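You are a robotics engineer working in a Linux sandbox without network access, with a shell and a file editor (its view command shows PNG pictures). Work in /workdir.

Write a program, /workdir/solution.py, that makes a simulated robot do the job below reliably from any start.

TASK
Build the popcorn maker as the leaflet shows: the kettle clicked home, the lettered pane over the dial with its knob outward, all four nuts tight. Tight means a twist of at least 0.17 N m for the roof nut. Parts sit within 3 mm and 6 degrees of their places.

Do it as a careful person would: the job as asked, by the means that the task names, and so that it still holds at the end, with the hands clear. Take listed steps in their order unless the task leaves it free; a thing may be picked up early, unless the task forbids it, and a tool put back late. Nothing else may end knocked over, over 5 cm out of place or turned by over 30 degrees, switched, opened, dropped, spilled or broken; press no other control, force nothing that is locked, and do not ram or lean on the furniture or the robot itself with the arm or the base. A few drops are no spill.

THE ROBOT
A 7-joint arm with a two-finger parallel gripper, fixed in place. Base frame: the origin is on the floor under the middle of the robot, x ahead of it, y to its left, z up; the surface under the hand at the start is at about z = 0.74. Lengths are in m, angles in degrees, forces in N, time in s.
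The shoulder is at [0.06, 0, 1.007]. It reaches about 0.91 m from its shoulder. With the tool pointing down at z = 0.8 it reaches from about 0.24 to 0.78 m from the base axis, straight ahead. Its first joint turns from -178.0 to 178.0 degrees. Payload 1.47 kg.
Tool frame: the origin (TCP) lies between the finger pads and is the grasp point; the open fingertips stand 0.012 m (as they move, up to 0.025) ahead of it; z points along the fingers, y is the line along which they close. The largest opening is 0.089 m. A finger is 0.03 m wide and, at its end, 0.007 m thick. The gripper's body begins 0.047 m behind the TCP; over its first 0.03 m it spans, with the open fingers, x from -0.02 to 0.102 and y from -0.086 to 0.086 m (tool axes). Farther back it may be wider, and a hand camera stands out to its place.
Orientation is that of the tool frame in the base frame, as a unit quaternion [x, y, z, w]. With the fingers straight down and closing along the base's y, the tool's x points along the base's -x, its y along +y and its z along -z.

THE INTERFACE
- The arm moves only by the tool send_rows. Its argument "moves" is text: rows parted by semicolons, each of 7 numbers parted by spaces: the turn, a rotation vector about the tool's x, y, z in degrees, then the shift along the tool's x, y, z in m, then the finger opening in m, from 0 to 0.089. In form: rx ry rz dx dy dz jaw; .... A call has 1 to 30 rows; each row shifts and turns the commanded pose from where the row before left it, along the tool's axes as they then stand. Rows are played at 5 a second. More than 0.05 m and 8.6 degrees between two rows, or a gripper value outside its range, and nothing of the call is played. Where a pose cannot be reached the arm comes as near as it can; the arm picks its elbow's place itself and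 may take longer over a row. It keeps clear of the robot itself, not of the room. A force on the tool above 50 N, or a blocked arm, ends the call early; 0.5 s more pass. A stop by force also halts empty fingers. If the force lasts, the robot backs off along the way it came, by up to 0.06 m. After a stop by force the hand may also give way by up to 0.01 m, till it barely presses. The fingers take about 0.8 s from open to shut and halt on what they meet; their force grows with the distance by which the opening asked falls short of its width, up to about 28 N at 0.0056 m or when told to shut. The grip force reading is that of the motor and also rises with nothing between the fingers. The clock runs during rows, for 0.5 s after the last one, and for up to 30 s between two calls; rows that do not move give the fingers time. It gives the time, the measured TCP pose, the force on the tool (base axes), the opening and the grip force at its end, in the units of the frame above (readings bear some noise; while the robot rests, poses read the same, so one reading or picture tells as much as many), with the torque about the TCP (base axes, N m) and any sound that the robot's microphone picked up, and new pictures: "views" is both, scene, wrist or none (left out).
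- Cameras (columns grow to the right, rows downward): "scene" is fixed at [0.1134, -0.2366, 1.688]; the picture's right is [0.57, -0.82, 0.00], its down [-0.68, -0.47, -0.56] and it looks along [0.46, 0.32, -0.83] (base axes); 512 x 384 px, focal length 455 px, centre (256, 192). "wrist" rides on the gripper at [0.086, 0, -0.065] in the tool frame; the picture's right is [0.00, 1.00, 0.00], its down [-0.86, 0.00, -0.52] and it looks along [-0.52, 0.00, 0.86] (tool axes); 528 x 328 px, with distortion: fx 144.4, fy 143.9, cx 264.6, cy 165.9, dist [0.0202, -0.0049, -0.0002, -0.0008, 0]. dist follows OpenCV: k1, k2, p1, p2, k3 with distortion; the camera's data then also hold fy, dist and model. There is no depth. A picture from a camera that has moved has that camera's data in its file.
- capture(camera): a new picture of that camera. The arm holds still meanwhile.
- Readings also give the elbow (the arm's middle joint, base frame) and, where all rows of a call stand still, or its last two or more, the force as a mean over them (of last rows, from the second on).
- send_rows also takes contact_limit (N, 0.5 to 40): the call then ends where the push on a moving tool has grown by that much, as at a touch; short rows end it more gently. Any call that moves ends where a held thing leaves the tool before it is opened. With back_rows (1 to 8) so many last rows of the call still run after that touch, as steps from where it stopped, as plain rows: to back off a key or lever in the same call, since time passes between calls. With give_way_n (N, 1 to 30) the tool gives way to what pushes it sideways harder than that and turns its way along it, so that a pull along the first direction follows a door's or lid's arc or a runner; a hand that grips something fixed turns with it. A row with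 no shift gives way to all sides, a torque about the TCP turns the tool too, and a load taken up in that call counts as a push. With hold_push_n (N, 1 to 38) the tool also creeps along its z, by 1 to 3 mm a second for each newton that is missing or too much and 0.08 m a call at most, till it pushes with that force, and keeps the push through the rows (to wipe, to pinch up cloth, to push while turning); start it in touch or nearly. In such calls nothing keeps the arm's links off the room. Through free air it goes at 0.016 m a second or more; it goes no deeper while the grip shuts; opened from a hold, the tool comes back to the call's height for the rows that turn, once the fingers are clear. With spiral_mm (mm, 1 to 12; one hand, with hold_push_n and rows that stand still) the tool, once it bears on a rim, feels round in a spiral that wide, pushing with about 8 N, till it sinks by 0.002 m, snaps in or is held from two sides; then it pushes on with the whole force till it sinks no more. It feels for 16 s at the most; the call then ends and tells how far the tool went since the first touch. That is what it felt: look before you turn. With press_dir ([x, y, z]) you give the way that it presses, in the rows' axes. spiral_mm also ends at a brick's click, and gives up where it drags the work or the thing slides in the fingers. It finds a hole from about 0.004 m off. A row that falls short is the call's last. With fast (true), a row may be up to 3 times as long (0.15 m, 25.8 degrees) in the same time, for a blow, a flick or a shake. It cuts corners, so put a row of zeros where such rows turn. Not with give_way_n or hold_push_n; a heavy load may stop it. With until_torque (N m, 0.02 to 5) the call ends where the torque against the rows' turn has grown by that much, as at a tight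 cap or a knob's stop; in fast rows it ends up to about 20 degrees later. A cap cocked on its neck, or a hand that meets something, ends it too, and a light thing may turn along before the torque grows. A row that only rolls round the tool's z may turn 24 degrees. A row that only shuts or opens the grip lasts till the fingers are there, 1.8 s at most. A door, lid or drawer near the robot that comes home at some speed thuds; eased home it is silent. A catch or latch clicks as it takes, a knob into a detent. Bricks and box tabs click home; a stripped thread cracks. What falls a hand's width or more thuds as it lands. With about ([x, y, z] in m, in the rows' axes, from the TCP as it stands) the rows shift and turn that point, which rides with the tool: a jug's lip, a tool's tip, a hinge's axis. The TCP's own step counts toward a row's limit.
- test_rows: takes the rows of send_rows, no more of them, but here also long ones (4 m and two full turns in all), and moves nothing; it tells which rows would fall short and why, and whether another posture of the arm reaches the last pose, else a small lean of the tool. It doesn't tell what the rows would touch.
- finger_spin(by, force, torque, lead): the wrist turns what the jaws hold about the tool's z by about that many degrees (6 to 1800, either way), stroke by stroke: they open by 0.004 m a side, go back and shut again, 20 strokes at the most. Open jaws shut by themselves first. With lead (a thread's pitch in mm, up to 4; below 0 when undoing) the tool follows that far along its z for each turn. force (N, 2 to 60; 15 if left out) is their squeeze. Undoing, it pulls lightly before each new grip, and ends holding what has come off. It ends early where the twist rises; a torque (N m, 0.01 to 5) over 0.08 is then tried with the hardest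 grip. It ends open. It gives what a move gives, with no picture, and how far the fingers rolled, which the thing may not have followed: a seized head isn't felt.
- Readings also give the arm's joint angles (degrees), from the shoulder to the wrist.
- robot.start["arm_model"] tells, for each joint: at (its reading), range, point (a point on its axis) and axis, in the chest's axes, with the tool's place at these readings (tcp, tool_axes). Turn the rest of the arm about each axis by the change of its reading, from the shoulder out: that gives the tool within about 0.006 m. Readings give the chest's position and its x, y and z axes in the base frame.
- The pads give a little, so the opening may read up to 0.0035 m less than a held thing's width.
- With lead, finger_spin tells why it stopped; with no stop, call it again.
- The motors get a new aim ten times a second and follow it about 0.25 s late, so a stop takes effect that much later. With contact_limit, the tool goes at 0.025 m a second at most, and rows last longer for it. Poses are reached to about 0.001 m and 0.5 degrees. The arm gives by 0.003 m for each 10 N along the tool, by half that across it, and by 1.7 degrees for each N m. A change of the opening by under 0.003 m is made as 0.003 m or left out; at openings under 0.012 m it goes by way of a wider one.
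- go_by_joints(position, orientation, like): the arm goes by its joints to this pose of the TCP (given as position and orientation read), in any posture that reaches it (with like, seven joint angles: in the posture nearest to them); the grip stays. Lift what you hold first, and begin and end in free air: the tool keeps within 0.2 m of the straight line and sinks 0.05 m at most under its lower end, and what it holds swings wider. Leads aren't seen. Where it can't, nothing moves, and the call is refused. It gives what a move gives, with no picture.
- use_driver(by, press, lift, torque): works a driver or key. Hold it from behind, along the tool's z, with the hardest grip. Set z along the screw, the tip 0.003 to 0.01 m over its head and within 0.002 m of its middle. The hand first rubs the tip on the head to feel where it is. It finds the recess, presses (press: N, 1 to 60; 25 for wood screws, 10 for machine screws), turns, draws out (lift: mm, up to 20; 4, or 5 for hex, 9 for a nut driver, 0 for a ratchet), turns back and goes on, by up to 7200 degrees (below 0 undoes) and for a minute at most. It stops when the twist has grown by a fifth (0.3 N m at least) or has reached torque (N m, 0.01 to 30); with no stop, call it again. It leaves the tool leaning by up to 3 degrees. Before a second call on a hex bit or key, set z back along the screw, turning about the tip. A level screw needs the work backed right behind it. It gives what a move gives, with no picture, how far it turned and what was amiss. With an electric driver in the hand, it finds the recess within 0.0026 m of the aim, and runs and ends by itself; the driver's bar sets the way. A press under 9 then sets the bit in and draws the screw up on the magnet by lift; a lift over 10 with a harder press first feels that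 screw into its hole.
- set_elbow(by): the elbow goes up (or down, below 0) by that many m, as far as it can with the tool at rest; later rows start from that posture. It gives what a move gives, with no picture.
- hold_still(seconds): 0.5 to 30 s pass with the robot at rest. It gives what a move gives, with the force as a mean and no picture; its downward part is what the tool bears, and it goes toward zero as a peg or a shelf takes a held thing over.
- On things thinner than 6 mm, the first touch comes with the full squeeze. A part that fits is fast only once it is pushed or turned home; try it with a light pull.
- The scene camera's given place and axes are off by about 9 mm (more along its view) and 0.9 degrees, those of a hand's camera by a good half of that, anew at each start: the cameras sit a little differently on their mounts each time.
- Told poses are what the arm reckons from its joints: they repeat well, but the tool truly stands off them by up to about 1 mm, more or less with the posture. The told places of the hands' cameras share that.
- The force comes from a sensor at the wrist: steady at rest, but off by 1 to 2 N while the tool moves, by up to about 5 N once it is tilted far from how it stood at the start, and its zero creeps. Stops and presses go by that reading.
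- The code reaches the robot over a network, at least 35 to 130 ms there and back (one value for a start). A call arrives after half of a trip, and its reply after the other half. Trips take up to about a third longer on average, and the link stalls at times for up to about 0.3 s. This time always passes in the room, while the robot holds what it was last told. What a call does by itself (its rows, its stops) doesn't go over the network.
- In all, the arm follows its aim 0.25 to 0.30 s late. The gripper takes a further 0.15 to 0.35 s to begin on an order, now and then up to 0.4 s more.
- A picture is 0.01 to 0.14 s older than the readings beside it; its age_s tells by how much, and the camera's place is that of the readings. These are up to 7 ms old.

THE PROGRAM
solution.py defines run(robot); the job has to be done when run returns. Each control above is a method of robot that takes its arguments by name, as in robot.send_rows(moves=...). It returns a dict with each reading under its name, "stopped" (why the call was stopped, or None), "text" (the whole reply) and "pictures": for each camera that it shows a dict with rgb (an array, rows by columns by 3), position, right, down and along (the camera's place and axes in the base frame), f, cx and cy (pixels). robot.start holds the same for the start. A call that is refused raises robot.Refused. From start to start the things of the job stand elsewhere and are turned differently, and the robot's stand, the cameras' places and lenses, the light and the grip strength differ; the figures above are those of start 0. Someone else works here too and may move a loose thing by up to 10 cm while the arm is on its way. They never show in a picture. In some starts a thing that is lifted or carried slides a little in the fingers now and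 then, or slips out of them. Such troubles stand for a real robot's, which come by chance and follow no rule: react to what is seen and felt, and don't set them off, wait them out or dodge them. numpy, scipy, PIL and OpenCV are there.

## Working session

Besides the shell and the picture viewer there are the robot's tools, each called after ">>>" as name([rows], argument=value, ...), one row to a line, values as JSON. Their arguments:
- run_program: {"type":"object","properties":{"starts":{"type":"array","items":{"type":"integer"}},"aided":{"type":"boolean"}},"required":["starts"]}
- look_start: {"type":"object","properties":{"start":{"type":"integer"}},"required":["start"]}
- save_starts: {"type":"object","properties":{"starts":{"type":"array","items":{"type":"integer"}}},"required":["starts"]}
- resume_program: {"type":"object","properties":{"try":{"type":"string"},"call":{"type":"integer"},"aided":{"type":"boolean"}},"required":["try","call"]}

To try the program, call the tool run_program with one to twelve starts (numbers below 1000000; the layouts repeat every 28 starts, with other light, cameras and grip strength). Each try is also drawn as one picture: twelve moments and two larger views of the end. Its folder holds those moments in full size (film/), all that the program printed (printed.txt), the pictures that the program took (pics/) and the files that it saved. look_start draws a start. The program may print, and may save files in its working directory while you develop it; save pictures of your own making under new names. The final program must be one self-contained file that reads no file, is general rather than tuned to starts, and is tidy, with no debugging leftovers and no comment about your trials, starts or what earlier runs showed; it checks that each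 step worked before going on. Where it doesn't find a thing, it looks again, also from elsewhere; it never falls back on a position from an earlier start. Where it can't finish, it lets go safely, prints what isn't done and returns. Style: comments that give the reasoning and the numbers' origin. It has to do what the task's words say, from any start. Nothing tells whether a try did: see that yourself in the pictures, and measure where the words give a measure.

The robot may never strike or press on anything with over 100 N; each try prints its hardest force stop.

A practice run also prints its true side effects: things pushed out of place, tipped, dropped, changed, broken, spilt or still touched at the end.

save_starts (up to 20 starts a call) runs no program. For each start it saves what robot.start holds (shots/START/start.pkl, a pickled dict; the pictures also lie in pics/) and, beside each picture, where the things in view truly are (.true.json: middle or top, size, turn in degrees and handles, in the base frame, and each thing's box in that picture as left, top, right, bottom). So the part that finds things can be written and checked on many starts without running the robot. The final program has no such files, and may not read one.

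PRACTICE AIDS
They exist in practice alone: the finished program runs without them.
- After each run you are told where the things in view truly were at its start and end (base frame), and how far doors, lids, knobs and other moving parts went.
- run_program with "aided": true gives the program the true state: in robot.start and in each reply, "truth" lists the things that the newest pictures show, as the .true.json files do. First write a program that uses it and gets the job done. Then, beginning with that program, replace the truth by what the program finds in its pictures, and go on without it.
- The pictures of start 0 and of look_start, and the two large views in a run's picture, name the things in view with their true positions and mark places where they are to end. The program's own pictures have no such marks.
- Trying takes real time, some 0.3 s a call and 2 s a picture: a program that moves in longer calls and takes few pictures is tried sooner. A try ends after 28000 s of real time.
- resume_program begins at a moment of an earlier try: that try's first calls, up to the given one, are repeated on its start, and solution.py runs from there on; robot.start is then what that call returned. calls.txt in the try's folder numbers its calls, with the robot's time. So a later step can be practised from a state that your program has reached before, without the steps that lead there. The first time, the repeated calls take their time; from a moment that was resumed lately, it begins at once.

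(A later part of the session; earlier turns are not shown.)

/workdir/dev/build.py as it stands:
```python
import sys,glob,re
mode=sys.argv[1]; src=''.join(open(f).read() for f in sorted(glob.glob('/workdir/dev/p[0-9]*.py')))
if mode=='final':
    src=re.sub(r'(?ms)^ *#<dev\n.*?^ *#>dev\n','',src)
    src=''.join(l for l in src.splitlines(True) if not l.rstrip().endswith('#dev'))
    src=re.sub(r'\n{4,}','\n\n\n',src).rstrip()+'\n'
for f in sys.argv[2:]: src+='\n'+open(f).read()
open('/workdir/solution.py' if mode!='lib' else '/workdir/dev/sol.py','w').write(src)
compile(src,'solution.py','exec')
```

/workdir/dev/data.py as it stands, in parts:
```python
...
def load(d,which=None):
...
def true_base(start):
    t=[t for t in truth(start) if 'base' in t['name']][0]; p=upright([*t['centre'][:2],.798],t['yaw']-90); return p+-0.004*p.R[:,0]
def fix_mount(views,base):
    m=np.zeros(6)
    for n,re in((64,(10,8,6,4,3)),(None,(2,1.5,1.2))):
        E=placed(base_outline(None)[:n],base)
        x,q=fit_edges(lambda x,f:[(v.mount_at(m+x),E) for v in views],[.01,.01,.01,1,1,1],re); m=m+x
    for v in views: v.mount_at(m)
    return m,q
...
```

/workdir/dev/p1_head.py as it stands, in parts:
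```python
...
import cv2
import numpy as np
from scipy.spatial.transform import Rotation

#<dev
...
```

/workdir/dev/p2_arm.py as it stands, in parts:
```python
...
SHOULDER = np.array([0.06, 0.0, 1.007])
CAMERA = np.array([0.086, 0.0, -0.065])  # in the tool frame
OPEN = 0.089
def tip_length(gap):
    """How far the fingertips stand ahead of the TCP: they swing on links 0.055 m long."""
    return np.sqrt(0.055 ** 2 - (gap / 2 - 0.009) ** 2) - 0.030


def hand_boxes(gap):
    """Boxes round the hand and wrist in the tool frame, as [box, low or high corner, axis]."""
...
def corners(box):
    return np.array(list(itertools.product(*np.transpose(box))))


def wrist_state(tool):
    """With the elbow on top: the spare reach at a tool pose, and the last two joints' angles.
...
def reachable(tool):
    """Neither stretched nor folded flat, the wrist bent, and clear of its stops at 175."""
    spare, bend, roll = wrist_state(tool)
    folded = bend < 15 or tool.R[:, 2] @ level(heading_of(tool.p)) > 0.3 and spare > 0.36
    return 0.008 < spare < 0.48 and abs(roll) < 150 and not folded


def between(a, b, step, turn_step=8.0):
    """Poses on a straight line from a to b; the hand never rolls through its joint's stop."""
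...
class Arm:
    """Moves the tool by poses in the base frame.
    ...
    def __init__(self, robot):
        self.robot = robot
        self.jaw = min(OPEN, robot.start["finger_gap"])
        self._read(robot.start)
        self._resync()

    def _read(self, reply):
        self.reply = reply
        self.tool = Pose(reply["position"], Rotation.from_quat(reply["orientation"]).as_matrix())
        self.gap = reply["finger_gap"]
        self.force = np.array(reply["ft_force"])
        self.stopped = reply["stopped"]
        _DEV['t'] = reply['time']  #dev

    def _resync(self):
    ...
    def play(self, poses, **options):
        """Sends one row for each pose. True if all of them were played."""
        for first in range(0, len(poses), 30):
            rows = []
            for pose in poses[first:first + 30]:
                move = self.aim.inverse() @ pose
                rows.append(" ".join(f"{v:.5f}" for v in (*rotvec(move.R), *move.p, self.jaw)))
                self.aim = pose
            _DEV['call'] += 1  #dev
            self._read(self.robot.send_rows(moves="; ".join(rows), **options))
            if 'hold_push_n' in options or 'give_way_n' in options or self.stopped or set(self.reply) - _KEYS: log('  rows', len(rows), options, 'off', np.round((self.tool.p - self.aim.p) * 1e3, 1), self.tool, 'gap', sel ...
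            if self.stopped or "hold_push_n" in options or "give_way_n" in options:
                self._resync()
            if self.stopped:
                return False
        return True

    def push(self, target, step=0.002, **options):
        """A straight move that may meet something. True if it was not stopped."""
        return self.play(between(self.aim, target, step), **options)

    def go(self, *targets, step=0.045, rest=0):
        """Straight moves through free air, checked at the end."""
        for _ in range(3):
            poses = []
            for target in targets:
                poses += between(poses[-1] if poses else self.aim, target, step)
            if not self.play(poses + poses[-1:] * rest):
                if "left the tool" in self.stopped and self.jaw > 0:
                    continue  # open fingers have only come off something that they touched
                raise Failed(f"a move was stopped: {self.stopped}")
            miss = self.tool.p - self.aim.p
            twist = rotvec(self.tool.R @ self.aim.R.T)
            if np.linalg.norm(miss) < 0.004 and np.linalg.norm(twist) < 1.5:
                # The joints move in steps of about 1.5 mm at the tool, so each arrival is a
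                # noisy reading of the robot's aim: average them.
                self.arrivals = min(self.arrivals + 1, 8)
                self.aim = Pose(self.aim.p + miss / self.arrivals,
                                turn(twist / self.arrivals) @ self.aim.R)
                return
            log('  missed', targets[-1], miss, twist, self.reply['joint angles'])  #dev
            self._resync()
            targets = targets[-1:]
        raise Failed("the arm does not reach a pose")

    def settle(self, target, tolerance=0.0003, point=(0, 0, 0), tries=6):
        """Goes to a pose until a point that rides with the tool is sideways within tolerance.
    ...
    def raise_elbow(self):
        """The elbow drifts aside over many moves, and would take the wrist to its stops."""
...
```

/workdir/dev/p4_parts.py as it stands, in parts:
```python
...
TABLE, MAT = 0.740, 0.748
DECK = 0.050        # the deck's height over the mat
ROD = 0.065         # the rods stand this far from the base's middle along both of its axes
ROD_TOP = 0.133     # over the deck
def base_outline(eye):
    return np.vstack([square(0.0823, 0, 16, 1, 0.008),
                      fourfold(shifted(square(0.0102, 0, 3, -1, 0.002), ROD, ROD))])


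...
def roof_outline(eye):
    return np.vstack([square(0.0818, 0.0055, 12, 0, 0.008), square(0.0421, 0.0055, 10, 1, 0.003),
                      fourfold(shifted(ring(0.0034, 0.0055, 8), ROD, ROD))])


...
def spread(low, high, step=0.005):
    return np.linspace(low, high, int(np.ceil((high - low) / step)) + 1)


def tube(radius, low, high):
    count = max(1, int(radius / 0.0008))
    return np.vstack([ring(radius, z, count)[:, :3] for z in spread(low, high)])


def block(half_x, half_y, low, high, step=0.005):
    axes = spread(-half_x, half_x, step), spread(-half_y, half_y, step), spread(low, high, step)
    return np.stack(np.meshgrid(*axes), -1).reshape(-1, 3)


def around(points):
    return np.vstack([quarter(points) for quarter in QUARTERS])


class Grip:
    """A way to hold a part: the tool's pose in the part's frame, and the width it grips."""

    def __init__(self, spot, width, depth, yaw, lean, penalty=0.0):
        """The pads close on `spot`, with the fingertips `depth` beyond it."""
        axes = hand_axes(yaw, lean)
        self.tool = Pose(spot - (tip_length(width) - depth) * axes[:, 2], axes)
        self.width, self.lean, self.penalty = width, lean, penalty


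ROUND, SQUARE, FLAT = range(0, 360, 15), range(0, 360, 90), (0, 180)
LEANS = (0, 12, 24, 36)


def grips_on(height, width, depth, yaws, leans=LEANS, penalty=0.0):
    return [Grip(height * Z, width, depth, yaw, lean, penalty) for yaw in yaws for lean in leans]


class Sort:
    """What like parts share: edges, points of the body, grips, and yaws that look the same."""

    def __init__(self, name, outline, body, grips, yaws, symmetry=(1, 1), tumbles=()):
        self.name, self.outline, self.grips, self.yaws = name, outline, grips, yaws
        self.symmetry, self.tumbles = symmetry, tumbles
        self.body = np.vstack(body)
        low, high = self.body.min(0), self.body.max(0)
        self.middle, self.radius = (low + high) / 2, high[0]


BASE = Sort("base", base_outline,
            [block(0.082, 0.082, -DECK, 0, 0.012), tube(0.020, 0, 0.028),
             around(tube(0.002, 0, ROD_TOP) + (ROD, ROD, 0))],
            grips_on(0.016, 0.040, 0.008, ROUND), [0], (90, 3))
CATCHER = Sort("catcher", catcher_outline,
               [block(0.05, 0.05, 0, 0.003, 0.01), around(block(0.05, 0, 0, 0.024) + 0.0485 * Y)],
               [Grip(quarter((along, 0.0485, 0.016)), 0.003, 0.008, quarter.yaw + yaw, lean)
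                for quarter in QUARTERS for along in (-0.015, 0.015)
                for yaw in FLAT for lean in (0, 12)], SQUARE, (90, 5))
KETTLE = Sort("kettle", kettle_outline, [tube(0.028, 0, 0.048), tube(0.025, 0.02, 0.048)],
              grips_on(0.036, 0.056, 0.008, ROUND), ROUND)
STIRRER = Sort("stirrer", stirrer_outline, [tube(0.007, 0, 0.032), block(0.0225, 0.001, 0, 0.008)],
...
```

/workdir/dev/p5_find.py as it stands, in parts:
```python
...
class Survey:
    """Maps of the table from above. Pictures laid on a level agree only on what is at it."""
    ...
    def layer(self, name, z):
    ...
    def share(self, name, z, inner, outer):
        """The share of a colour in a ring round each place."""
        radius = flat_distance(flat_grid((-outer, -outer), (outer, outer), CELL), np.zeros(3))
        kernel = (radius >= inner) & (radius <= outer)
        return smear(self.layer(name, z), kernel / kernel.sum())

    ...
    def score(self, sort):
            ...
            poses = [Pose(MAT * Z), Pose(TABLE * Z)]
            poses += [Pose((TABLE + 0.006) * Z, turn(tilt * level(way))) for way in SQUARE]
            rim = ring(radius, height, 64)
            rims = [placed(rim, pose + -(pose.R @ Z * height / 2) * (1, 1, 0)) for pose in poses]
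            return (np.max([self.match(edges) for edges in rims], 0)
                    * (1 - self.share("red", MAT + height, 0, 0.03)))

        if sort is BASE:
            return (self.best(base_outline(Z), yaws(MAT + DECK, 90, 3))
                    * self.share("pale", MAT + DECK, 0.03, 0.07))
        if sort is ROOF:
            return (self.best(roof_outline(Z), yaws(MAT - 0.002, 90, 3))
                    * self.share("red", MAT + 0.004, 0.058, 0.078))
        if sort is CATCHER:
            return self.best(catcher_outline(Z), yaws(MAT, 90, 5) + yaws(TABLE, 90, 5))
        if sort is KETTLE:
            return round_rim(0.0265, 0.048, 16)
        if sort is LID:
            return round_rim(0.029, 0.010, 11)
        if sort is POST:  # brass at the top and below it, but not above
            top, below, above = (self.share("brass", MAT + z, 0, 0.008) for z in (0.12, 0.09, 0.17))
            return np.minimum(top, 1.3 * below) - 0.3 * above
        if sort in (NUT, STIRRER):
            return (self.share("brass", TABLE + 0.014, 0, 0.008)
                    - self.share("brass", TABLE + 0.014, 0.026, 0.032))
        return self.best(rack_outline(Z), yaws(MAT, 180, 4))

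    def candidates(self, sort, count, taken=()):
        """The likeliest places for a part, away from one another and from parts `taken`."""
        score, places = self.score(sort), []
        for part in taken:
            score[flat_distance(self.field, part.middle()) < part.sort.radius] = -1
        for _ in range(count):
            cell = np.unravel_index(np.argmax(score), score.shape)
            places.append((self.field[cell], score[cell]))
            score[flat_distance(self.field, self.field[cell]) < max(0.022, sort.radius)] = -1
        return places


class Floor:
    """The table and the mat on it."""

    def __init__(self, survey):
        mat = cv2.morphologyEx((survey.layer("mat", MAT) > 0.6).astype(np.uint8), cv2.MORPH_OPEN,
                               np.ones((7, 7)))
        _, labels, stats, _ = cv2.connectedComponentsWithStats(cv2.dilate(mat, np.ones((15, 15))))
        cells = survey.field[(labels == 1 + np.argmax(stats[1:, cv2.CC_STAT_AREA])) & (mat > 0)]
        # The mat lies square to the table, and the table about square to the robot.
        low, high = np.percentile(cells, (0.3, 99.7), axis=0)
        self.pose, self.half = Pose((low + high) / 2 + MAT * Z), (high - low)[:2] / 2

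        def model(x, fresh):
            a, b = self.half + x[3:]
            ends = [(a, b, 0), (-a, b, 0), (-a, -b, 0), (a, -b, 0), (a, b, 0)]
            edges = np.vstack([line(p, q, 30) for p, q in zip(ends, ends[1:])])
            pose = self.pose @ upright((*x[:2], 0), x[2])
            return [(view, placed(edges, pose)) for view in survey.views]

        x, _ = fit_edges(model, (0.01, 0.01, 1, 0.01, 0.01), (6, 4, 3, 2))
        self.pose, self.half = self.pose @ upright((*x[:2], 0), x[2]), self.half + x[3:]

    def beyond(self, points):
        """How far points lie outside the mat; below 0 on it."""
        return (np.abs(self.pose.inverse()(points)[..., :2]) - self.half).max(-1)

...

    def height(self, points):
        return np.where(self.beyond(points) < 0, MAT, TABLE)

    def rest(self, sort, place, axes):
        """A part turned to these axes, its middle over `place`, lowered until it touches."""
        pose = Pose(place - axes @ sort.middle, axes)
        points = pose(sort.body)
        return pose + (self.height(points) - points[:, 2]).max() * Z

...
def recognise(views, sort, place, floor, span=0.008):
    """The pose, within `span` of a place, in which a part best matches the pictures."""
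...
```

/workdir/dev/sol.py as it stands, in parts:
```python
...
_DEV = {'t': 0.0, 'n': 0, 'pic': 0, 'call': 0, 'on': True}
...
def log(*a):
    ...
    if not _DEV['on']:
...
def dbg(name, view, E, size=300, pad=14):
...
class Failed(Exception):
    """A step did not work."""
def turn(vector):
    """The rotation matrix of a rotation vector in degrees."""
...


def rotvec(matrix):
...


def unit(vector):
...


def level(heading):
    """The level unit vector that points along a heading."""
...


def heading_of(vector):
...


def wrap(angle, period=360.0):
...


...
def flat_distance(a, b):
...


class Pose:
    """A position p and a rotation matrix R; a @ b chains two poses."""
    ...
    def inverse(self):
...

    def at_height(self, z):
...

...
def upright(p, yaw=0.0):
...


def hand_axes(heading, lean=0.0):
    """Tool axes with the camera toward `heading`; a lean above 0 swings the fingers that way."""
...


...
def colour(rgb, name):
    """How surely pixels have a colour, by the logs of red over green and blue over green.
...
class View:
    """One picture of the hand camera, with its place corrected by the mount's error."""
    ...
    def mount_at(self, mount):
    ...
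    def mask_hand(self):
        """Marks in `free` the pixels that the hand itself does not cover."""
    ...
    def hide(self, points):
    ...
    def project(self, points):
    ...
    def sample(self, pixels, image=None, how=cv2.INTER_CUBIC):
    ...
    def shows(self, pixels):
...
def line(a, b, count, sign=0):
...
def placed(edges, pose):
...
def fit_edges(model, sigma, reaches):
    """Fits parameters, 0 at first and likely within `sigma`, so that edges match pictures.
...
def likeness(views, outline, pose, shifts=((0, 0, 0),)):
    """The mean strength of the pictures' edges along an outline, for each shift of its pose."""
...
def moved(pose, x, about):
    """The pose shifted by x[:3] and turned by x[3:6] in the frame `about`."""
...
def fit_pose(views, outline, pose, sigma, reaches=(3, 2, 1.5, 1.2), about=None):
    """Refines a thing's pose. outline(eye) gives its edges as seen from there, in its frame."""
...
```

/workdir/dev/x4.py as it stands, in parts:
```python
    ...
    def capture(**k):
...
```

```bash
cd /workdir && python3 - <<'E'
s=open('dev/p4_parts.py').read()
a=s.index('class Grip')
s=s[:a]+'''class Grip:
    """A way to hold a part: the tool's pose in the part's frame, and the width it grips."""

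    def __init__(self, spot, width, depth, yaw, lean):
        """The pads close on `spot`, with the fingertips `depth` beyond it."""
        axes = hand_axes(yaw, lean)
        self.tool = Pose(spot - (tip_length(width) - depth) * axes[:, 2], axes)
        self.spot, self.width = np.array(spot), width


ROUND, SQUARE, FLAT = range(0, 360, 15), range(0, 360, 90), (0, 180)
LEANS = (0, 12, 24, 36)


def grips_on(height, width, depth, yaws, leans=LEANS):
    return [Grip(height * Z, width, depth, yaw, lean) for yaw in yaws for lean in leans]


class Sort:
    """What like parts share.

    outline(eye): their edges. body: points that fill them. grips: for fitting them;
    rough_grips: only for moving them about. yaws: turns that leave them the same in their
    place. symmetry: the period and step in which yaws are tried in pictures. tumbles: the
    tilts at which they also come to rest. stroke: how far they slide into their place.
    """

    def __init__(self, name, outline, body, grips=(), rough_grips=(), yaws=ROUND,
                 symmetry=(1, 1), tumbles=(), stroke=0.0):
        self.name, self.outline, self.body = name, outline, np.vstack(body)
        self.grips, self.all_grips = grips, [*grips, *rough_grips]
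        self.yaws, self.symmetry, self.tumbles, self.stroke = yaws, symmetry, tumbles, stroke
        low, high = self.body.min(0), self.body.max(0)
        self.middle, self.radius, self.height = (low + high) / 2, high[0], high[2]


BASE = Sort("base", base_outline,
            [block(0.082, 0.082, -DECK, 0, 0.012), tube(0.020, 0, 0.028),
             around(tube(0.002, 0, ROD_TOP) + (ROD, ROD, 0))],
            grips_on(0.016, 0.040, 0.008, SQUARE, (0, 12)), symmetry=(90, 3))
CATCHER = Sort("catcher", catcher_outline,
               [block(0.05, 0.05, 0, 0.003, 0.01), around(block(0.05, 0, 0, 0.024) + 0.0485 * Y)],
               [Grip(quarter((along, 0.0485, 0.016)), 0.003, 0.008, quarter.yaw + yaw, lean)
                for quarter in QUARTERS for along in (-0.015, 0.015)
                for yaw in FLAT for lean in (0, 12)],
               yaws=SQUARE, symmetry=(90, 5), stroke=0.028)
KETTLE = Sort("kettle", kettle_outline, [tube(0.028, 0, 0.048), tube(0.025, 0.02, 0.048)],
              grips_on(0.036, 0.056, 0.008, ROUND, (0, 12)),
              grips_on(0.034, 0.056, 0.006, ROUND, (24, 36, 48)), stroke=0.010)
# Only upright fingers fit into the kettle with the stirrer.
STIRRER = Sort("stirrer", stirrer_outline, [tube(0.007, 0, 0.032), block(0.0225, 0.001, 0, 0.008)],
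               grips_on(0.027, 0.014, 0.006, ROUND, [0]),
               grips_on(0.025, 0.014, 0.004, ROUND, (-12, 12, 24)),
               symmetry=(180, 15), tumbles=[90], stroke=0.026)
LID = Sort("lid", lid_outline,
           [tube(radius, 0.010, 0.010) for radius in (0.013, 0.018, 0.023, 0.029)]
           + [tube(0.024, 0, 0.005), tube(0.008, 0.010, 0.023)],
           grips_on(0.018, 0.016, 0.0055, ROUND, [0]),
           grips_on(0.018, 0.016, 0.003, ROUND, [12]) + grips_on(0.018, 0.016, 0.0005, ROUND, [24]),
           stroke=0.008)
POST = Sort("post", post_outline, [block(0.01, 0.01, 0, 0.124, 0.007)],
            grips_on(0.112, 0.020, 0.010, SQUARE), yaws=SQUARE, symmetry=(90, 10),
            stroke=ROD_TOP + 0.004)
RACK = Sort("rack", rack_outline, [block(0.066, 0.007, 0, 0.013, 0.007)], symmetry=(180, 4))
PANE_BODY = block(0.0585, 0, 0, 0.119, 0.007)
PANE_GRIPS = grips_on(0.109, 0.003, 0.010, FLAT, LEANS + (48,))
PANE = Sort("side pane", pane_outline, [PANE_BODY], PANE_GRIPS, yaws=FLAT, stroke=0.120)
HATCH = Sort("lettered pane", hatch_outline, [PANE_BODY], PANE_GRIPS, yaws=[0], stroke=0.120)
ROOF = Sort("roof", roof_outline,
            [block(0.082, 0.082, 0, 0.0055, 0.01), tube(0.016, 0.017, 0.017),
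             tube(0.010, 0.02, 0.038)],
            grips_on(0.031, 0.020, 0.007, ROUND, [0])
            + grips_on(0.031, 0.020, 0.005, ROUND, (12, 24)),
            yaws=SQUARE, symmetry=(90, 3), stroke=0.013)
# A nut on its side is stood up with fingers that lean one way to take it and the other way to
# set it down, or else first turned round with upright fingers.
NUT = Sort("nut", nut_outline, [tube(0.0125, 0.004, 0.018), tube(0.0065, 0, 0)],
           grips_on(0.012, 0.025, 0.006, ROUND, [0]),
           grips_on(0.012, 0.025, 0.001, (90, 270), (-35, 55))
           + grips_on(0.012, 0.025, 0.003, ROUND, (-20, 20))
           + grips_on(0.011, 0.025, 0.008, (90, 270), (-90, 90)),
           tumbles=(38, 90), stroke=0.008)


class Part:
    def __init__(self, sort, pose):
        self.sort, self.pose, self.built = sort, pose, False

    def points(self):
        return self.pose(self.sort.body)

    def middle(self):
        return self.pose(self.sort.middle)


'''
open('dev/p4_parts.py','w').write(s)

s=open('dev/p5_find.py').read()
s=s.replace('''        low, high = np.percentile(cells, (0.3, 99.7), axis=0)
        self.pose, self.half = Pose((low + high) / 2 + MAT * Z), (high - low)[:2] / 2

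        def model(x, fresh):
            a, b = self.half + x[3:]
            ends = [(a, b, 0), (-a, b, 0), (-a, -b, 0), (a, -b, 0), (a, b, 0)]
            edges = np.vstack([line(p, q, 30) for p, q in zip(ends, ends[1:])])
            pose = self.pose @ upright((*x[:2], 0), x[2])
            return [(view, placed(edges, pose)) for view in survey.views]

        x, _ = fit_edges(model, (0.01, 0.01, 1, 0.01, 0.01), (6, 4, 3, 2))
        self.pose, self.half = self.pose @ upright((*x[:2], 0), x[2]), self.half + x[3:]
''','''        middle = np.percentile(cells, (0.3, 99.7), axis=0).mean(0) + MAT * Z
        a, b = self.HALF
        ends = [(a, b, 0), (-a, b, 0), (-a, -b, 0), (a, -b, 0), (a, b, 0)]
        edges = np.vstack([line(p, q, 30) for p, q in zip(ends, ends[1:])])
        self.pose, _ = fit_pose(survey.views, lambda eye: edges, Pose(middle),
                                (0.01, 0.02, 0, 0, 0, 1), reaches=(8, 6, 4, 3, 2))
''').replace("self.half","self.HALF").replace('''    """The table and the mat on it."""
''','''    """The table and the mat on it."""

    HALF = np.array([0.140, 0.430])  # half the mat's size
''').replace('''    def height(self, points):
        return np.where(self.beyond(points) < 0, MAT, TABLE)''','''    def height(self, points, margin=0.0):
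        return np.where(self.beyond(points) < margin, MAT, TABLE)''')
s=s.replace('''            score[flat_distance(self.field, part.middle()) < part.sort.radius] = -1
''','''            low, high = part.sort.body.min(0)[:2], part.sort.body.max(0)[:2]
            local = part.pose.inverse()(self.field + part.middle()[2] * Z)[..., :2]
            score[((local > low) & (local < high)).all(-1)
                  & (flat_distance(self.field, part.middle()) < 1.5 * part.sort.radius)] = -1
''').replace('''            places.append((self.field[cell], score[cell]))
            score[flat_distance(self.field, self.field[cell]) < max(0.022, sort.radius)] = -1
''','''            places.append(self.field[cell])
            log('   cand', sort.name, self.field[cell][:2], round(float(score[cell]), 2))  #dev
            score[flat_distance(self.field, self.field[cell]) < np.clip(sort.radius, 0.022, 0.04)] = -1
''')
s+='''def colour_at(views, points, name):
    """The share of a colour at some points, over the pictures that show them."""
    total, count = 0, 1e-6
    for view in views:
        pixels = view.project(points)
        total += (colour(view.sample(pixels), name) * view.shows(pixels)).sum()
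        count += view.shows(pixels).sum()
    return total / count


def facing(views, pose, point, least):
    """The pictures taken from in front of a face whose normal is the x axis of `pose`."""
    return [view for view in views if unit(view.camera.p - pose(point)) @ pose.R[:, 0] > least]


def toward_dial(views, base):
    """The base's pose with its x axis toward the dial, which has a pale label on the red."""
    label = line((0.082, -0.05, -0.028), (0.082, 0.03, -0.028), 12)[:, :3]
    plain = []
    for quarter in QUARTERS:
        face = base @ quarter
        plain.append(max([colour_at([view], face(label), "red")
                          for view in facing(views, face, label[6], 0.2)
                          if view.shows(view.project(face(label))).mean() > 0.8], default=0.6))
    log('  dial', np.round(plain, 2))  #dev
    # A face that no picture shows counts as the dial's if the other three are plain.
    order = np.argsort(plain)
    if plain[order[1]] - plain[order[0]] < 0.2:
        raise Failed("the dial was not found")
    return base @ QUARTERS[order[0]]


def pane_in(views, rack):
    """The pane that stands in a rack, or None."""
    results = []
    for sort, paint in ((PANE, "red"), (HATCH, "pale")):
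        # The slot lets a pane lean by some degrees, and slide a little.
        shifts = np.outer(np.arange(-0.004, 0.005, 0.002), rack.R[:, 0])
        poses = [rack @ Pose(0.0008 * Z, turn(lean * X)) for lean in np.arange(-5, 6)]
        scores = np.array([likeness(views, sort.outline, pose, shifts) for pose in poses])
        lean, shift = np.unravel_index(scores.argmax(), scores.shape)
        pose = poses[lean] + shifts[shift]
        pose, _ = fit_pose(views, sort.outline, pose, (0.002, 0.0005, 0, 1, 0, 1), about=pose)
        front = [view for side in QUARTERS[1::2]
                 for view in facing(views, pose @ side, 0.114 * Z, 0.25)]
        band = pose(line((-0.04, 0, 0.114), (0.04, 0, 0.114), 12)[:, :3])
        results.append((likeness(views, sort.outline, pose)[0] * colour_at(front, band, paint),
                        Part(sort, pose)))
    score, pane = max(results, key=lambda result: result[0])
    # The lettered pane's y axis points to its red knob.
    knob = [colour_at(views, pane.pose([(0, y, 0.055)]), "red") for y in (0.009, -0.009)]
    log('   pane', pane.pose, [round(float(r[0]), 2) for r in results], np.round(knob, 2))  #dev
    if knob[1] > knob[0]:
        pane.pose = pane.pose @ QUARTERS[2]
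    return pane if score > 0.2 else None


def leaflet_points(survey, floor):
    """Points on the leaflet, which stands behind the mat, 0.26 m high and leaning back."""
    paper = (survey.layer("pale", TABLE) > 0.6) & (floor.beyond(survey.field) > 0)
    paper &= survey.field[..., 0] > floor.pose.p[0] + floor.HALF[0]
    paper = cv2.morphologyEx(paper.astype(np.uint8), cv2.MORPH_OPEN, np.ones((3, 15))) > 0
    if not paper.any():
        return np.zeros((0, 3))
    cells = survey.field[paper]
    foot = np.percentile(cells[:, 0], 1)
    ys = cells[cells[:, 0] < foot + 0.02, 1]
    log('  leaflet', foot, ys.min(), ys.max())  #dev
    return np.array([(foot + 0.5 * z, y, TABLE + z) for z in spread(0, 0.26, 0.01)
                     for y in spread(ys.min() - 0.01, ys.max() + 0.01, 0.01)])


'''
open('dev/p5_find.py','w').write(s)

s=open('dev/p2_arm.py').read()
s=s.replace('''        self.jaw = min(OPEN, robot.start["finger_gap"])
''','''        self.jaw = min(OPEN, robot.start["finger_gap"])
        self.loaded = False  # whether the fingers are meant to be holding something
        self.sounds = []
''').replace('''        self.stopped = reply["stopped"]
''','''        self.stopped = reply["stopped"]
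        self.sounds.append(str(reply.get("heard")))
''').replace('''            if self.stopped:
                return False
''','''            if self.stopped:
                if self.loaded and "left the tool" in self.stopped:
                    raise Failed("a part slipped out of the fingers")
                return False
''').replace('''if "left the tool" in self.stopped and self.jaw > 0:
                    continue  # open fingers''','''if "left the tool" in self.stopped:
                    continue  # empty fingers''')
open('dev/p2_arm.py','w').write(s)
E
cat > dev/p6_hand.py <<'E'
# ---------------------------------------------------------------------------- handling

def clearance(tool, gap, points):
    """The distance from the hand to the nearest of some points."""
    local = tool.inverse()(points)
    local = local[(np.abs(local - (0.02, 0, -0.12)) < (0.11, 0.12, 0.18)).all(1)]
    if len(local) == 0:
        return 0.03
    boxes = hand_boxes(gap)
    outside = np.maximum(boxes[:, None, 0] - local, local - boxes[:, None, 1]).clip(0)
    return np.sqrt((outside ** 2).sum(2).min())


def hand_corners(tool, gap):
    return tool(np.vstack([corners(box) for box in hand_boxes(gap)]))


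def within_reach(tool):
    """The pose, drawn in toward the robot or pushed out from it as far as the arm needs."""
    outward = level(heading_of(tool.p - SHOULDER))
    while wrist_state(tool)[0] < 0.012 and np.hypot(*tool.p[:2]) > 0.4:
        tool = tool + -0.004 * outward
    return tool


def rise(tool):
    """The way out from a grip: as near to straight up as the fingers' faces allow."""
    return unit(Z - tool.R[2, 1] * tool.R[:, 1])


class Hand:
    """Moves among the parts, picks them up, carries them and sets them down."""

    def __init__(self, robot):
        self.arm = Arm(robot)
        self.mount = np.zeros(6)  # the camera's shift and turn from where it is said to be
        self.floor = None
        self.leaflet = np.zeros((0, 3))
        self.parts = []
        self.held = None          # the part in the fingers,
        self.hold = None          # its pose in the tool frame,
        self.grip = None          # and the way it was taken

    def snap(self):
        _DEV['call'] += 1; _DEV['pic'] += 1  #dev
        reply = self.arm.robot.capture(camera="wrist")
        view = View(reply["pictures"]["wrist"], self.arm.tool.p, self.arm.gap, self.mount)
        #<dev
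        view.number = _DEV['pic']; view.truth = reply.get('truth')
        with open('pics.txt', 'a') as f: f.write(_json.dumps({'n': _DEV['pic'], 'tcp': self.arm.tool.p.tolist(), 'gap': self.arm.gap, 'mount': self.mount.tolist(), 'held': self.held and self.held.sort.name, 'hold': self.held and [self.hold.p.tolist(), self.hold.R.tolist()], 'truth': view.truth, 'tag': _DEV.get('tag')}) + '\n')
        #>dev
        return view

    def obstacles(self, but=None):
        return np.vstack([self.leaflet] + [part.points() for part in self.parts
                                           if part not in (but, self.held)])

    def above_all(self, tool):
        """The pose raised until the hand and its load clear everything that stands."""
        bottom = hand_corners(tool, self.arm.jaw)[:, 2].min()
        if self.held:
            bottom = min(bottom, (tool @ self.hold)(self.held.sort.body)[:, 2].min())
        roofed = any(part.sort is ROOF and part.built for part in self.parts)
        skyline = MAT + DECK + ROD_TOP + (0.030 if roofed else 0)
        return tool + max(0, skyline + 0.015 - bottom) * Z

    def climb(self, tool):
        heights = spread(tool.p[2], self.above_all(tool).p[2], 0.04)
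        return [within_reach(tool.at_height(z)) for z in heights[1:]]

    def travel(self, target, rest=0):
        """Goes up, across and down to a pose."""
        up, down = [self.arm.aim] + self.climb(self.arm.aim), self.climb(target)[::-1] + [target]
        # A turn of the hand can swing its load lower than it hangs at either end.
        across = [within_reach(self.above_all(tool)) for tool in between(up[-1], down[0], 0.045)]
        self.arm.go(*up[1:], *across[:-1], *down, rest=rest)

    def withdraw(self):
        """Rises over everything, and puts the arm in its plain posture there."""
        self.arm.go(self.arm.aim, *self.climb(self.arm.aim))
        self.arm.raise_elbow()

    def look(self, camera, heading=0.0, lean=0.0):
        """A picture with the camera at a place, or as much higher as it takes to be clear."""
        axes, obstacles = hand_axes(heading, lean), self.obstacles()
        tool = within_reach(Pose(camera - axes @ CAMERA, axes))
        while clearance(tool, OPEN, obstacles) < 0.015 and tool.p[2] < 1.1:
            tool = within_reach(tool + 0.01 * Z)
        self.travel(tool, rest=1)
        return self.snap()

    def drawback(self, tool, gap, points, stroke):
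        """A cost for working at a tool pose and up to `stroke` above it; infinite if we cannot."""
        top = tool + stroke * Z
        if tool.tilt < 120 or not (reachable(tool) and reachable(top)):
            return np.inf
        hand = hand_corners(tool, gap)
        room = clearance(tool, gap, points)
        if room < 0.002 or (hand[:, 2] - self.floor.height(hand, 0.002)).min() < 0.0004:
            return np.inf
        spare, bend, roll = wrist_state(top)
        return ((max(0, 0.012 - room) / 0.005) ** 2 + (max(0, 0.04 - spare) / 0.02) ** 2
                + (roll / 110) ** 4 + max(0, 30 - bend) / 15 + (180 - tool.tilt) / 24)

    def plan(self, part, goals, grips, stroke):
        """The best grip and goal: reachable and clear both where the part is and where it goes."""
        others, known = self.obstacles(but=part), {}
        best, choice = np.inf, None
        for grip in grips:
            tool = part.pose @ grip.tool
            first = self.drawback(tool, min(OPEN, grip.width + 0.016), others, 0.05)
            # Pads that close on a slope would push the part away along the table.
            first += (tool.R[2, 1] / 0.15) ** 2 if abs(tool.R[2, 1]) < 0.35 else np.inf
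            for goal in goals if first < best else []:
                there = goal @ grip.tool
                key = np.round(np.append(there.p * 1000, there.R * 100)).astype(int).tobytes()
                if key not in known:
                    known[key] = self.drawback(there, grip.width + 0.005, others, stroke + 0.015)
                if first + known[key] < best:
                    best, choice = first + known[key], (grip, goal)
        log('plan', part.sort.name, part.pose, round(best, 2), choice and (part.pose @ choice[0].tool, choice[1] @ choice[0].tool))  #dev
        return choice

    def close_on(self, part, grip):
        """From just above a grip, goes down and shuts the fingers."""
        arm, tool = self.arm, part.pose @ grip.tool
        arm.go(tool + 0.025 * rise(tool))
        if not arm.push(tool, step=0.005, contact_limit=4):
            raise Failed(f"the fingers met something on their way to the {part.sort.name}")
        arm.settle(tool, 0.0005, tries=3)
        arm.grip(0)
        # The pads give, so the opening reads a little under the width.
        if not -0.004 < arm.gap - grip.width < 0.002 or arm.gap < 0.001:
            raise Failed(f"the fingers missed the {part.sort.name}")
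        hold = arm.tool.inverse() @ part.pose
        # The fingers have drawn the part to the middle between them, and square to their faces.
        closing = hold.R @ grip.tool.R[:, 1]
        if part.sort.yaws is ROUND or part.sort is ROOF:
            closing = unit(Y - hold.R[1, 2] * hold.R[:, 2])
        axes = turn(np.degrees(np.cross(closing, Y))) @ hold.R
        self.hold = Pose(hold(grip.spot) * (1, 0, 1) - axes @ grip.spot, axes)
        self.held, self.grip, arm.loaded = part, grip, True

    def pick(self, part, grip):
        arm = self.arm
        arm.jaw = min(OPEN, grip.width + 0.016)
        tool = part.pose @ grip.tool
        self.travel(tool + 0.045 * rise(tool), rest=1)
        if part.sort not in (PANE, HATCH):  # from there a pane shows only its edge
            _DEV['tag'] = 'pregrasp ' + part.sort.name  #dev
            view = self.snap()
            pose, _ = fit_pose([view], part.sort.outline, part.pose, (0.001, 0.001, 0, 0, 0, 1))
            seen = likeness([view], part.sort.outline, pose)[0]
            log('  pregrasp', part.sort.name, round(seen, 2), np.round((pose.p - part.pose.p) * 1e3, 1)); dbg('pre', view, placed(part.sort.outline(pose.inverse()(view.camera.p)), pose))  #dev
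            if seen < 0.25:
                raise Failed(f"the {part.sort.name} is no longer where it was")
            part.pose = pose
        self.close_on(part, grip)
        _DEV['tag'] = 'gripped ' + part.sort.name; self.measure_held(self.snap())  #dev
        arm.go(arm.aim + 0.02 * Z, step=0.007)

    def measure_held(self, view):
        """Follows a slide in the fingers: along their faces, or a turn about their closing line."""
        sort, pads = self.held.sort, view.tool @ Pose(self.hold(self.grip.spot))
        pose, quality = fit_pose([view], sort.outline, view.tool @ self.hold,
                                 (0.002, 0.0003, 0.002, 0.3, 2, 0.5), about=pads)
        hold = view.tool.inverse() @ pose
        log('  held', sort.name, 'like', round(likeness([view], sort.outline, view.tool @ self.hold)[0], 2), round(likeness([view], sort.outline, pose)[0], 2), 'd', np.round((hold(self.grip.spot) - self.hold(self.grip.spot)) * 1e3, 1), np.round(rotvec(hold.R @ self.hold.R.T), 1))  #dev
        dbg('held', view, placed(sort.outline(pose.inverse()(view.camera.p)), pose))  #dev

    def above(self, goal):
        """How far the held part still stands above its goal."""
        return (self.arm.tool @ self.hold).p[2] - goal.p[2]

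    def feel(self, force, spiral=None):
        """Presses straight down, if need be feeling round for a hole."""
        options = {"spiral_mm": spiral} if spiral else {}
        self.arm.play([self.arm.aim] * 3, hold_push_n=force,
                      press_dir=(-self.arm.aim.R[2]).tolist(), **options)
        if not self.arm.stopped:
            # The robot's aim now lies deeper than the tool, by what the arm gives.
            self.arm.aim = self.arm.aim + -force / 1500 * Z

    def release(self):
        arm = self.arm
        self.held.pose = arm.tool @ self.hold
        self.held, arm.loaded = None, False
        arm.grip(self.grip.width + 0.008)
        arm.go(arm.aim + 0.03 * rise(arm.aim), step=0.01)

    def set_down(self, goal):
        tool = goal @ self.hold.inverse()
        self.travel(tool + 0.02 * Z)
        self.arm.push(tool + -0.006 * Z, contact_limit=2)
        self.release()

    def touch(self, point, aside):
        """Shuts the fingers and feels how far something stands above a point; None if nothing.

        The hand stands `aside`, so that what it feels does not wedge between the fingers.
        """
        arm = self.arm
        axes = hand_axes(arm.aim.yaw)
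        tool = Pose(point + aside * axes[:, 1] + tip_length(0) * Z, axes)
        arm.go(arm.aim + max(0, tool.p[2] + 0.02 - arm.aim.p[2]) * Z)
        arm.grip(0)
        arm.go(tool.at_height(arm.aim.p[2]), rest=1)
        if arm.push(tool + -0.005 * Z, step=0.003, contact_limit=2):
            return None
        log('  touch', round((arm.tool.p[2] - tool.p[2]) * 1e3, 1))  #dev
        return arm.tool.p[2] - tool.p[2]


E
cat > dev/p7_look.py <<'E'
# ---------------------------------------------------------------------------- looking

KIT = {ROOF: 1, CATCHER: 1, POST: 4, RACK: 4, KETTLE: 1, LID: 1, NUT: 4, STIRRER: 1}
SMALL = (NUT, STIRRER)


def nearest_views(views, place, count=4):
    point = place + MAT * Z
    shown = [view for view in views if view.shows(view.project([point]))[0]]
    return sorted(shown or views, key=lambda view: flat_distance(view.camera.p, point))[:count]


class Bench(Hand):
    """Knows where everything is, and looks again when it is not."""

    def __init__(self, robot):
        super().__init__(robot)
        self.base = None
        self.surveys = 0

    def overview(self):
        """Eight pictures that cover the table; each time from somewhat different places."""
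        self.arm.jaw, offset = OPEN, 0.06 * ((self.surveys + 1) % 3 - 1)
        self.surveys += 1
        self.withdraw()
        _DEV['tag'] = 'survey'  #dev
        across = np.array([0.44, 0.20, -0.04, -0.28]) + offset
        return ([self.look(np.array([0.50, y, 1.09]), 0, 20) for y in across]
                + [self.look(np.array([0.68, y, 1.09]), 0, 31) for y in across[::-1]])

    def calibrate(self, views):
        """Fits the base and the camera's mount together to pictures with the hand turned."""
        base, mount = self.base.pose, self.mount
        _DEV['tag'] = 'calibrate'  #dev
        azimuth = heading_of(base.p - SHOULDER)
        close = [self.look(base.p + out * level(azimuth + way) + 0.24 * Z, azimuth + way, lean)
                 for way, lean, out in ((100, 0, 0.11), (50, 28, 0), (0, 0, 0.08), (-50, 28, 0),
                                        (-100, 0, 0.11))]
        # First only the deck's rim, which cannot be mistaken; then its sockets too.
        for edges, reaches in ((base_outline(Z)[:64], (12, 10, 8, 6, 4)),
                               (base_outline(Z), (2, 1.5, 1.2))):
            def model(x, fresh):
                seen = placed(edges, moved(base, x[:6], Pose(base.p)))
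                return [(view.mount_at(mount + x[6:]), seen) for view in close]

            x, quality = fit_edges(model, (0.01, 0.01, 0.004, 0, 0, 3, 0.01, 0.01, 0.01, 1, 1, 1),
                                   reaches)
            base, mount = moved(base, x[:6], Pose(base.p)), mount + x[6:]
        log('cal', base, mount, quality)  #dev
        if quality < 0.6:
            raise Failed("the pictures of the base do not agree")
        self.base.pose, self.mount = base, mount
        for view in views + close:
            view.mount_at(mount).mask_hand()
        return close

    def move_base(self, pose):
        change = pose @ self.base.pose.inverse()
        for part in self.parts:
            if part.built:
                part.pose = change @ part.pose

    def find_base(self, views):
        survey = Survey(views)
        floor = self.floor or Floor(survey)
        place = survey.candidates(BASE, 1)[0]
        score, pose = recognise(nearest_views(views, place), BASE, place, floor)
        if score < 0.35:
            raise Failed("the base was not found")
        return pose

    def survey(self):
        """Looks over the table and finds all that is not built in yet."""
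        views = self.overview()
        if self.floor is None:
            self.base = Part(BASE, self.find_base(views))
            self.base.built, self.parts = True, [self.base]
            views += self.calibrate(views)
            self.base.pose = toward_dial(views, self.base.pose)
        elif self.base_likeness(nearest_views(views, self.base.pose.p * (1, 1, 0))) < 0.4:
            self.move_base(toward_dial(views, self.find_base(views)))
            self.measure_base(self.close_looks(self.base))
        survey = Survey(views)
        if self.floor is None:
            self.floor = Floor(survey)
            self.leaflet = leaflet_points(survey, self.floor)
        self.find_parts(survey)

    def find_parts(self, survey):
        built = [part for part in self.parts if part.built]
        wanted = {sort: count - sum(part.sort is sort for part in built)
                  for sort, count in KIT.items()}
        self.parts, views = built, survey.views
        for sort in (ROOF, CATCHER, POST, RACK, KETTLE, LID, NUT):
            sorts = [sort]
            if sort is NUT:
                # Other brass would confuse the search for the small parts.
                sorts = [small for small in SMALL if wanted[small]]
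                for view, part in itertools.product(views, self.parts):
                    if part.sort is POST:
                        view.hide(part.pose(corners([(-0.012, -0.012, 0), (0.012, 0.012, 0.126)])))
                survey = Survey(views)
            count, found = sum(wanted[each] for each in sorts), []
            for place in survey.candidates(sort, 2 * count + 1, self.parts) if count else []:
                near = nearest_views(views, place)
                found.append(max(((*recognise(near, each, place, self.floor), each)
                                  for each in sorts), key=lambda result: result[0]))
            found.sort(key=lambda result: -result[0])
            for score, pose, each in found:
                part = Part(each, pose)
                if count and score > 0.3 and all(flat_distance(part.middle(), other.middle()) > 0.015
                                                 for other in self.parts):
                    log('found', each.name, pose, round(score, 2))  #dev
                    self.parts.append(part)
                    count -= 1
        for rack in [part for part in self.parts if part.sort is RACK]:
            pane = pane_in(nearest_views(views, rack.pose.p * (1, 1, 0), 6), rack.pose)
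            if pane:
                pane.rack = rack
                self.parts.append(pane)

    def close_looks(self, part):
        """Pictures of a part from three sides."""
        self.arm.jaw = OPEN
        middle, top = part.middle(), part.points()[:, 2].max()
        azimuth = heading_of(middle - SHOULDER)
        front, out = azimuth, 0.075
        if part.sort in (PANE, HATCH):  # its band shows only from well aside
            front, out = azimuth + wrap(part.pose.yaw + 90 - azimuth, 180), 0.12
        _DEV['tag'] = 'close ' + part.sort.name  #dev
        return [self.look(middle + out * level(front + way) + (top + 0.135 - middle[2]) * Z,
                          azimuth + heading, 10)
                for way, heading in ((60, 60), (180, 0), (-60, -60))]

    def inspect(self, part):
        """Measures a loose part from near by. False if it is not where it was seen."""
        views = self.close_looks(part)
        if part.sort in (PANE, HATCH):
            _, part.rack.pose = recognise(views, RACK, part.rack.pose.p, self.floor, 0.004)
            pane = pane_in(views, part.rack.pose)
            if pane:
                part.sort, part.pose = pane.sort, pane.pose
                for v in views: dbg(part.sort.name, v, placed(part.sort.outline(part.pose.inverse()(v.camera.p)), part.pose))  #dev
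            return pane is not None
        score, pose, sort = max(((*recognise(views, sort, part.middle(), self.floor), sort)
                                 for sort in (SMALL if part.sort in SMALL else [part.sort])),
                                key=lambda result: result[0])
        log('inspect', sort.name, pose, round(score, 2), np.round((pose(sort.middle) - part.middle()) * 1e3, 1))  #dev
        for v in views: dbg(sort.name, v, placed(sort.outline(pose.inverse()(v.camera.p)), pose))  #dev
        if score > 0.4:
            part.sort, part.pose = sort, pose
        return score > 0.4

    def seek(self, sort):
        """A loose part of a sort, freshly measured."""
        kin = next((family for family in (SMALL, (PANE, HATCH)) if sort in family), [sort])
        for attempt in range(3):
            if attempt:
                self.survey()
            loose = [part for part in self.parts if part.sort in kin and not part.built]
            loose.sort(key=lambda part: (part.sort is not sort, np.hypot(*part.pose.p[:2])))
            for part in loose:
                if not self.inspect(part):
                    break  # it has been moved, and may now be in the way
                if part.sort is sort:
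                    return part
        raise Failed(f"no {sort.name} was found")

    def base_edges(self):
        """The base's outline; once the roof is on, that hides the deck and takes its place."""
        if any(part.sort is ROOF and part.built for part in self.parts):
            return lambda eye: placed(roof_outline(eye), Pose(0.120 * Z))
        return base_outline

    def base_likeness(self, views):
        return likeness(views, self.base_edges(), self.base.pose)[0]

    def measure_base(self, views, sigma=0.003):
        pose, quality = fit_pose(views, self.base_edges(), self.base.pose,
                                 (sigma, sigma, 0, 0, 0, 600 * sigma))
        log('  base', pose, 'q', round(quality, 2), np.round((pose.p - self.base.pose.p) * 1e3, 1), round(wrap(pose.yaw - self.base.pose.yaw), 2))  #dev
        if quality < 0.4:
            raise Failed("the base is no longer where it was")
        self.move_base(pose)


E
cat > dev/x5.py <<'E'
import traceback
def run(robot):
    b=Bench(robot)
    try:
        b.survey()
        for p in sorted([p for p in b.parts if not p.built and p.sort is not RACK],key=lambda p:p.pose.p[1]):
            if p.sort is POST and p.pose.p[1]>b.base.pose.p[1]+.27: continue
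            ok=b.inspect(p); log('->',p.sort.name,ok)
    except Exception: log(traceback.format_exc()); print(traceback.format_exc()[-300:])
E
python3 dev/build.py lib && python3 dev/build.py dev dev/x5.py && cat > tmp/m6.py <<'E'
import sys,time; sys.path.insert(0,'/workdir/dev')
from data import *
st=int(sys.argv[1]); vs=load(f'017_start{st}'); fix_mount(vs,true_base(st))
b=Bench.__new__(Bench); b.floor=None; b.held=None; t=time.time()
b.base=Part(BASE,toward_dial(vs,b.find_base(vs))); b.base.built=True; b.parts=[b.base]; print(b.base.pose,true_base(st))
s=Survey(vs); b.floor=Floor(s); print(b.floor.pose); b.leaflet=leaflet_points(s,b.floor); b.find_parts(s); print(time.time()-t)
E
python3 tmp/m6.py 121 | grep -v "cand\|rec "
```

```text
  dial [0.6 1.  0.  1. ]
<0.6680 0.0900 0.7980 yaw 180.0 tilt 0.0> <0.6680 0.0900 0.7980 yaw -180.0 tilt 0.0>
<0.6224 0.0926 0.7480 yaw -0.1 tilt 0.0>
  leaflet 0.7660 0.0160 0.1620
found roof <0.6595 0.4514 0.7480 yaw 82.9 tilt 0.0> 0.7700
found catcher <0.6260 0.2919 0.7480 yaw 81.3 tilt 0.0> 0.8600
found post <0.5241 0.4741 0.7480 yaw -0.4 tilt 0.0> 0.6900
found post <0.5238 0.2645 0.7480 yaw -0.4 tilt 0.0> 0.6700
found post <0.5243 0.4044 0.7480 yaw 89.4 tilt 0.0> 0.6600
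found post <0.5241 0.3344 0.7480 yaw 89.2 tilt 0.0> 0.6400
found rack <0.5987 -0.2291 0.7480 yaw 90.2 tilt 0.0> 0.7700
found rack <0.5332 -0.2300 0.7480 yaw 89.5 tilt 0.0> 0.7000
found rack <0.6643 -0.2286 0.7480 yaw 90.3 tilt 0.0> 0.6900
found rack <0.7293 -0.2289 0.7480 yaw 89.4 tilt 0.0> 0.6800
found kettle <0.7773 -0.0851 0.7423 yaw 0.1 tilt 13.5> 0.6200
found lid <0.5880 -0.0465 0.7480 yaw -0.0 tilt 0.0> 0.7500
found nut <0.3936 0.1236 0.7400 yaw 0.0 tilt 0.0> 0.7800
found nut <0.3759 0.2048 0.7400 yaw 0.0 tilt 0.0> 0.7400
found nut <0.4301 -0.2107 0.7400 yaw -0.0 tilt 0.0> 0.7400
found nut <0.4296 0.2048 0.7400 yaw 0.0 tilt 0.0> 0.7400
found stirrer <0.4646 0.0559 0.7441 yaw 3.8 tilt 9.3> 0.4900
   pane <0.5987 -0.2322 0.7488 yaw 90.3 tilt 5.0> [0.35, 0.01] [0.17 0.  ]
   pane <0.5327 -0.2324 0.7488 yaw 89.7 tilt 3.3> [0.0, 0.31] [0.2 0. ]
   pane <0.6642 -0.2316 0.7488 yaw 89.9 tilt 0.7> [0.0, 0.0] [0. 0.]
   pane <0.7292 -0.2321 0.7488 yaw 89.7 tilt 4.0> [0.52, 0.0] [0.33 0.  ]
42.839885234832764
```

```bash
cd /workdir && python3 - <<'E'
s=open('dev/p5_find.py').read()
a=s.index('    paper = (survey.layer("pale"'); b=s.index('    log(\'  leaflet\'')
s=s[:a]+'''    xs, ys = survey.field[:, 0, 0], survey.field[0, :, 1]
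    behind = xs > floor.pose.p[0] + floor.HALF[0]
    paper = survey.layer("pale", TABLE)[behind] > 0.5
    feet = np.where(paper[:40].mean(0) > 0.35, xs[behind][paper.argmax(0)], np.nan)
    if np.isnan(feet).all():
        return np.zeros((0, 3))
    foot = np.nanmedian(feet)
    ys = ys[np.abs(feet - foot) < 0.015]
'''+s[b:]
open('dev/p5_find.py','w').write(s)
s=open('dev/p7_look.py').read()
s=s.replace('''            if pane:
                pane.rack = rack
                self.parts.append(pane)
''','''            # A clear pane is easily missed from afar, so only a close look may empty a rack.
            pane = pane or Part(PANE, rack.pose)
            pane.rack = rack
            self.parts.append(pane)
''').replace('''                if not self.inspect(part):
                    break  # it has been moved, and may now be in the way
                if part.sort is sort:
                    return part
''','''                if not self.inspect(part):
                    self.parts.remove(part)
                    if PANE not in kin:
                        break  # it has been moved, and may now be in the way
                elif part.sort is sort:
                    return part
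''')
open('dev/p7_look.py','w').write(s)
E
python3 dev/build.py lib && python3 dev/build.py dev dev/x5.py && python3 -m cProfile -s cumtime tmp/m6.py 138 | grep "leaflet\|dial\|sol.py" | head -24 | cut -c1-120
```

```text
  dial [0.6 0.  1.  1. ]
  leaflet 0.8160 -0.5580 0.5260
        1    0.001    0.001   46.945   46.945 sol.py:1320(find_parts)
        8    0.476    0.060   32.345    4.043 sol.py:858(candidates)
        8    0.002    0.000   30.335    3.792 sol.py:824(score)
      153    0.114    0.001   27.665    0.181 sol.py:808(match)
      435    0.009    0.000   23.654    0.054 sol.py:769(smear)
        4    0.003    0.001   22.922    5.730 sol.py:821(best)
       53    0.032    0.001   17.806    0.336 sol.py:929(recognise)
       93    0.002    0.000   17.312    0.186 sol.py:1337(<genexpr>)
     1927    1.215    0.001   11.293    0.006 sol.py:516(likeness)
      206    0.277    0.001    6.966    0.034 sol.py:485(fit_edges)
      204    0.003    0.000    6.870    0.034 sol.py:534(fit_pose)
      225    0.434    0.002    6.168    0.027 sol.py:785(layer)
        2    0.001    0.001    6.146    3.073 sol.py:829(round_rim)
    40521    4.553    0.000    5.937    0.000 sol.py:384(project)
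        1    0.000    0.000    4.470    4.470 sol.py:1294(find_base)
    42705    0.968    0.000    3.063    0.000 sol.py:409(line)
      623    0.739    0.001    2.974    0.005 sol.py:83(flat_distance)
     4554    0.043    0.000    2.735    0.001 sol.py:539(model)
     9678    0.266    0.000    2.412    0.000 sol.py:456(in_picture)
     3794    0.103    0.000    2.295    0.001 sol.py:498(misses)
    20279    0.099    0.000    2.287    0.000 sol.py:396(sample)
     2974    0.538    0.000    2.251    0.001 sol.py:464(find_edges)
```

```bash
cd /workdir && python3 - <<'E'
s=open('dev/p5_find.py').read()
s=s.replace('''    ys = ys[np.abs(feet - foot) < 0.015]
''','''    ys = ys[ndimage.uniform_filter1d((np.abs(feet - foot) < 0.015) * 1.0, 21) > 0.5]
''').replace("yaws(MAT + DECK, 90, 3)","yaws(MAT + DECK, 90, 5)").replace("yaws(MAT - 0.002, 90, 3)","yaws(MAT - 0.002, 90, 5)").replace("yaws(MAT, 180, 4)","yaws(MAT, 180, 6)").replace("yaws(MAT, 90, 5) + yaws(TABLE, 90, 5)","yaws(MAT, 90, 9) + yaws(TABLE, 90, 9)")
s=s.replace('''    log('  leaflet', foot, ys.min(), ys.max())  #dev
''','''    if len(ys) == 0:
        return np.zeros((0, 3))
    log('  leaflet', foot, ys.min(), ys.max())  #dev
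''')
open('dev/p5_find.py','w').write(s)
s=open('dev/p1_head.py').read()
s=s.replace("import numpy as np\n","import numpy as np\nfrom scipy import ndimage\n")
open('dev/p1_head.py','w').write(s)
E
python3 dev/build.py lib && python3 dev/build.py dev dev/x5.py; cat dev/lg.sh dev/mont.py
```

```text
#!/bin/bash
# lg.sh RUN [from-pattern] [width]
f=$(ls -d /workdir/runs/$1*|head -1)/log.txt
sed -n "/${2:-.}/,\$p" $f | sed "s/, 'press_dir[^}]*//; s/| ft_torque[^/]*//; s/\/ ft_torque[^/]*//; s/stopped in row [0-9]*: //; s/the force on the tool changed by as much.*pos/CONTACT/; s/; the commanded[^|]*//; s/ | None//" | cut -c1-${3:-230}
import sys,glob,cv2,numpy as np
d=glob.glob(f'/workdir/runs/{sys.argv[1]}*')[0]
fs=sorted(glob.glob(d+'/dbg_*.jpg')); a=int(sys.argv[2]) if len(sys.argv)>2 else 1; b=int(sys.argv[3]) if len(sys.argv)>3 else 999
ims=[cv2.imread(f) for f in fs if a<=int(f[-7:-4])<=b]; n=min(6,len(ims))
while len(ims)%n: ims.append(np.zeros_like(ims[0]))
cv2.imwrite('/workdir/tmp/a.png',np.vstack([np.hstack(ims[i:i+n]) for i in range(0,len(ims),n)]))
```

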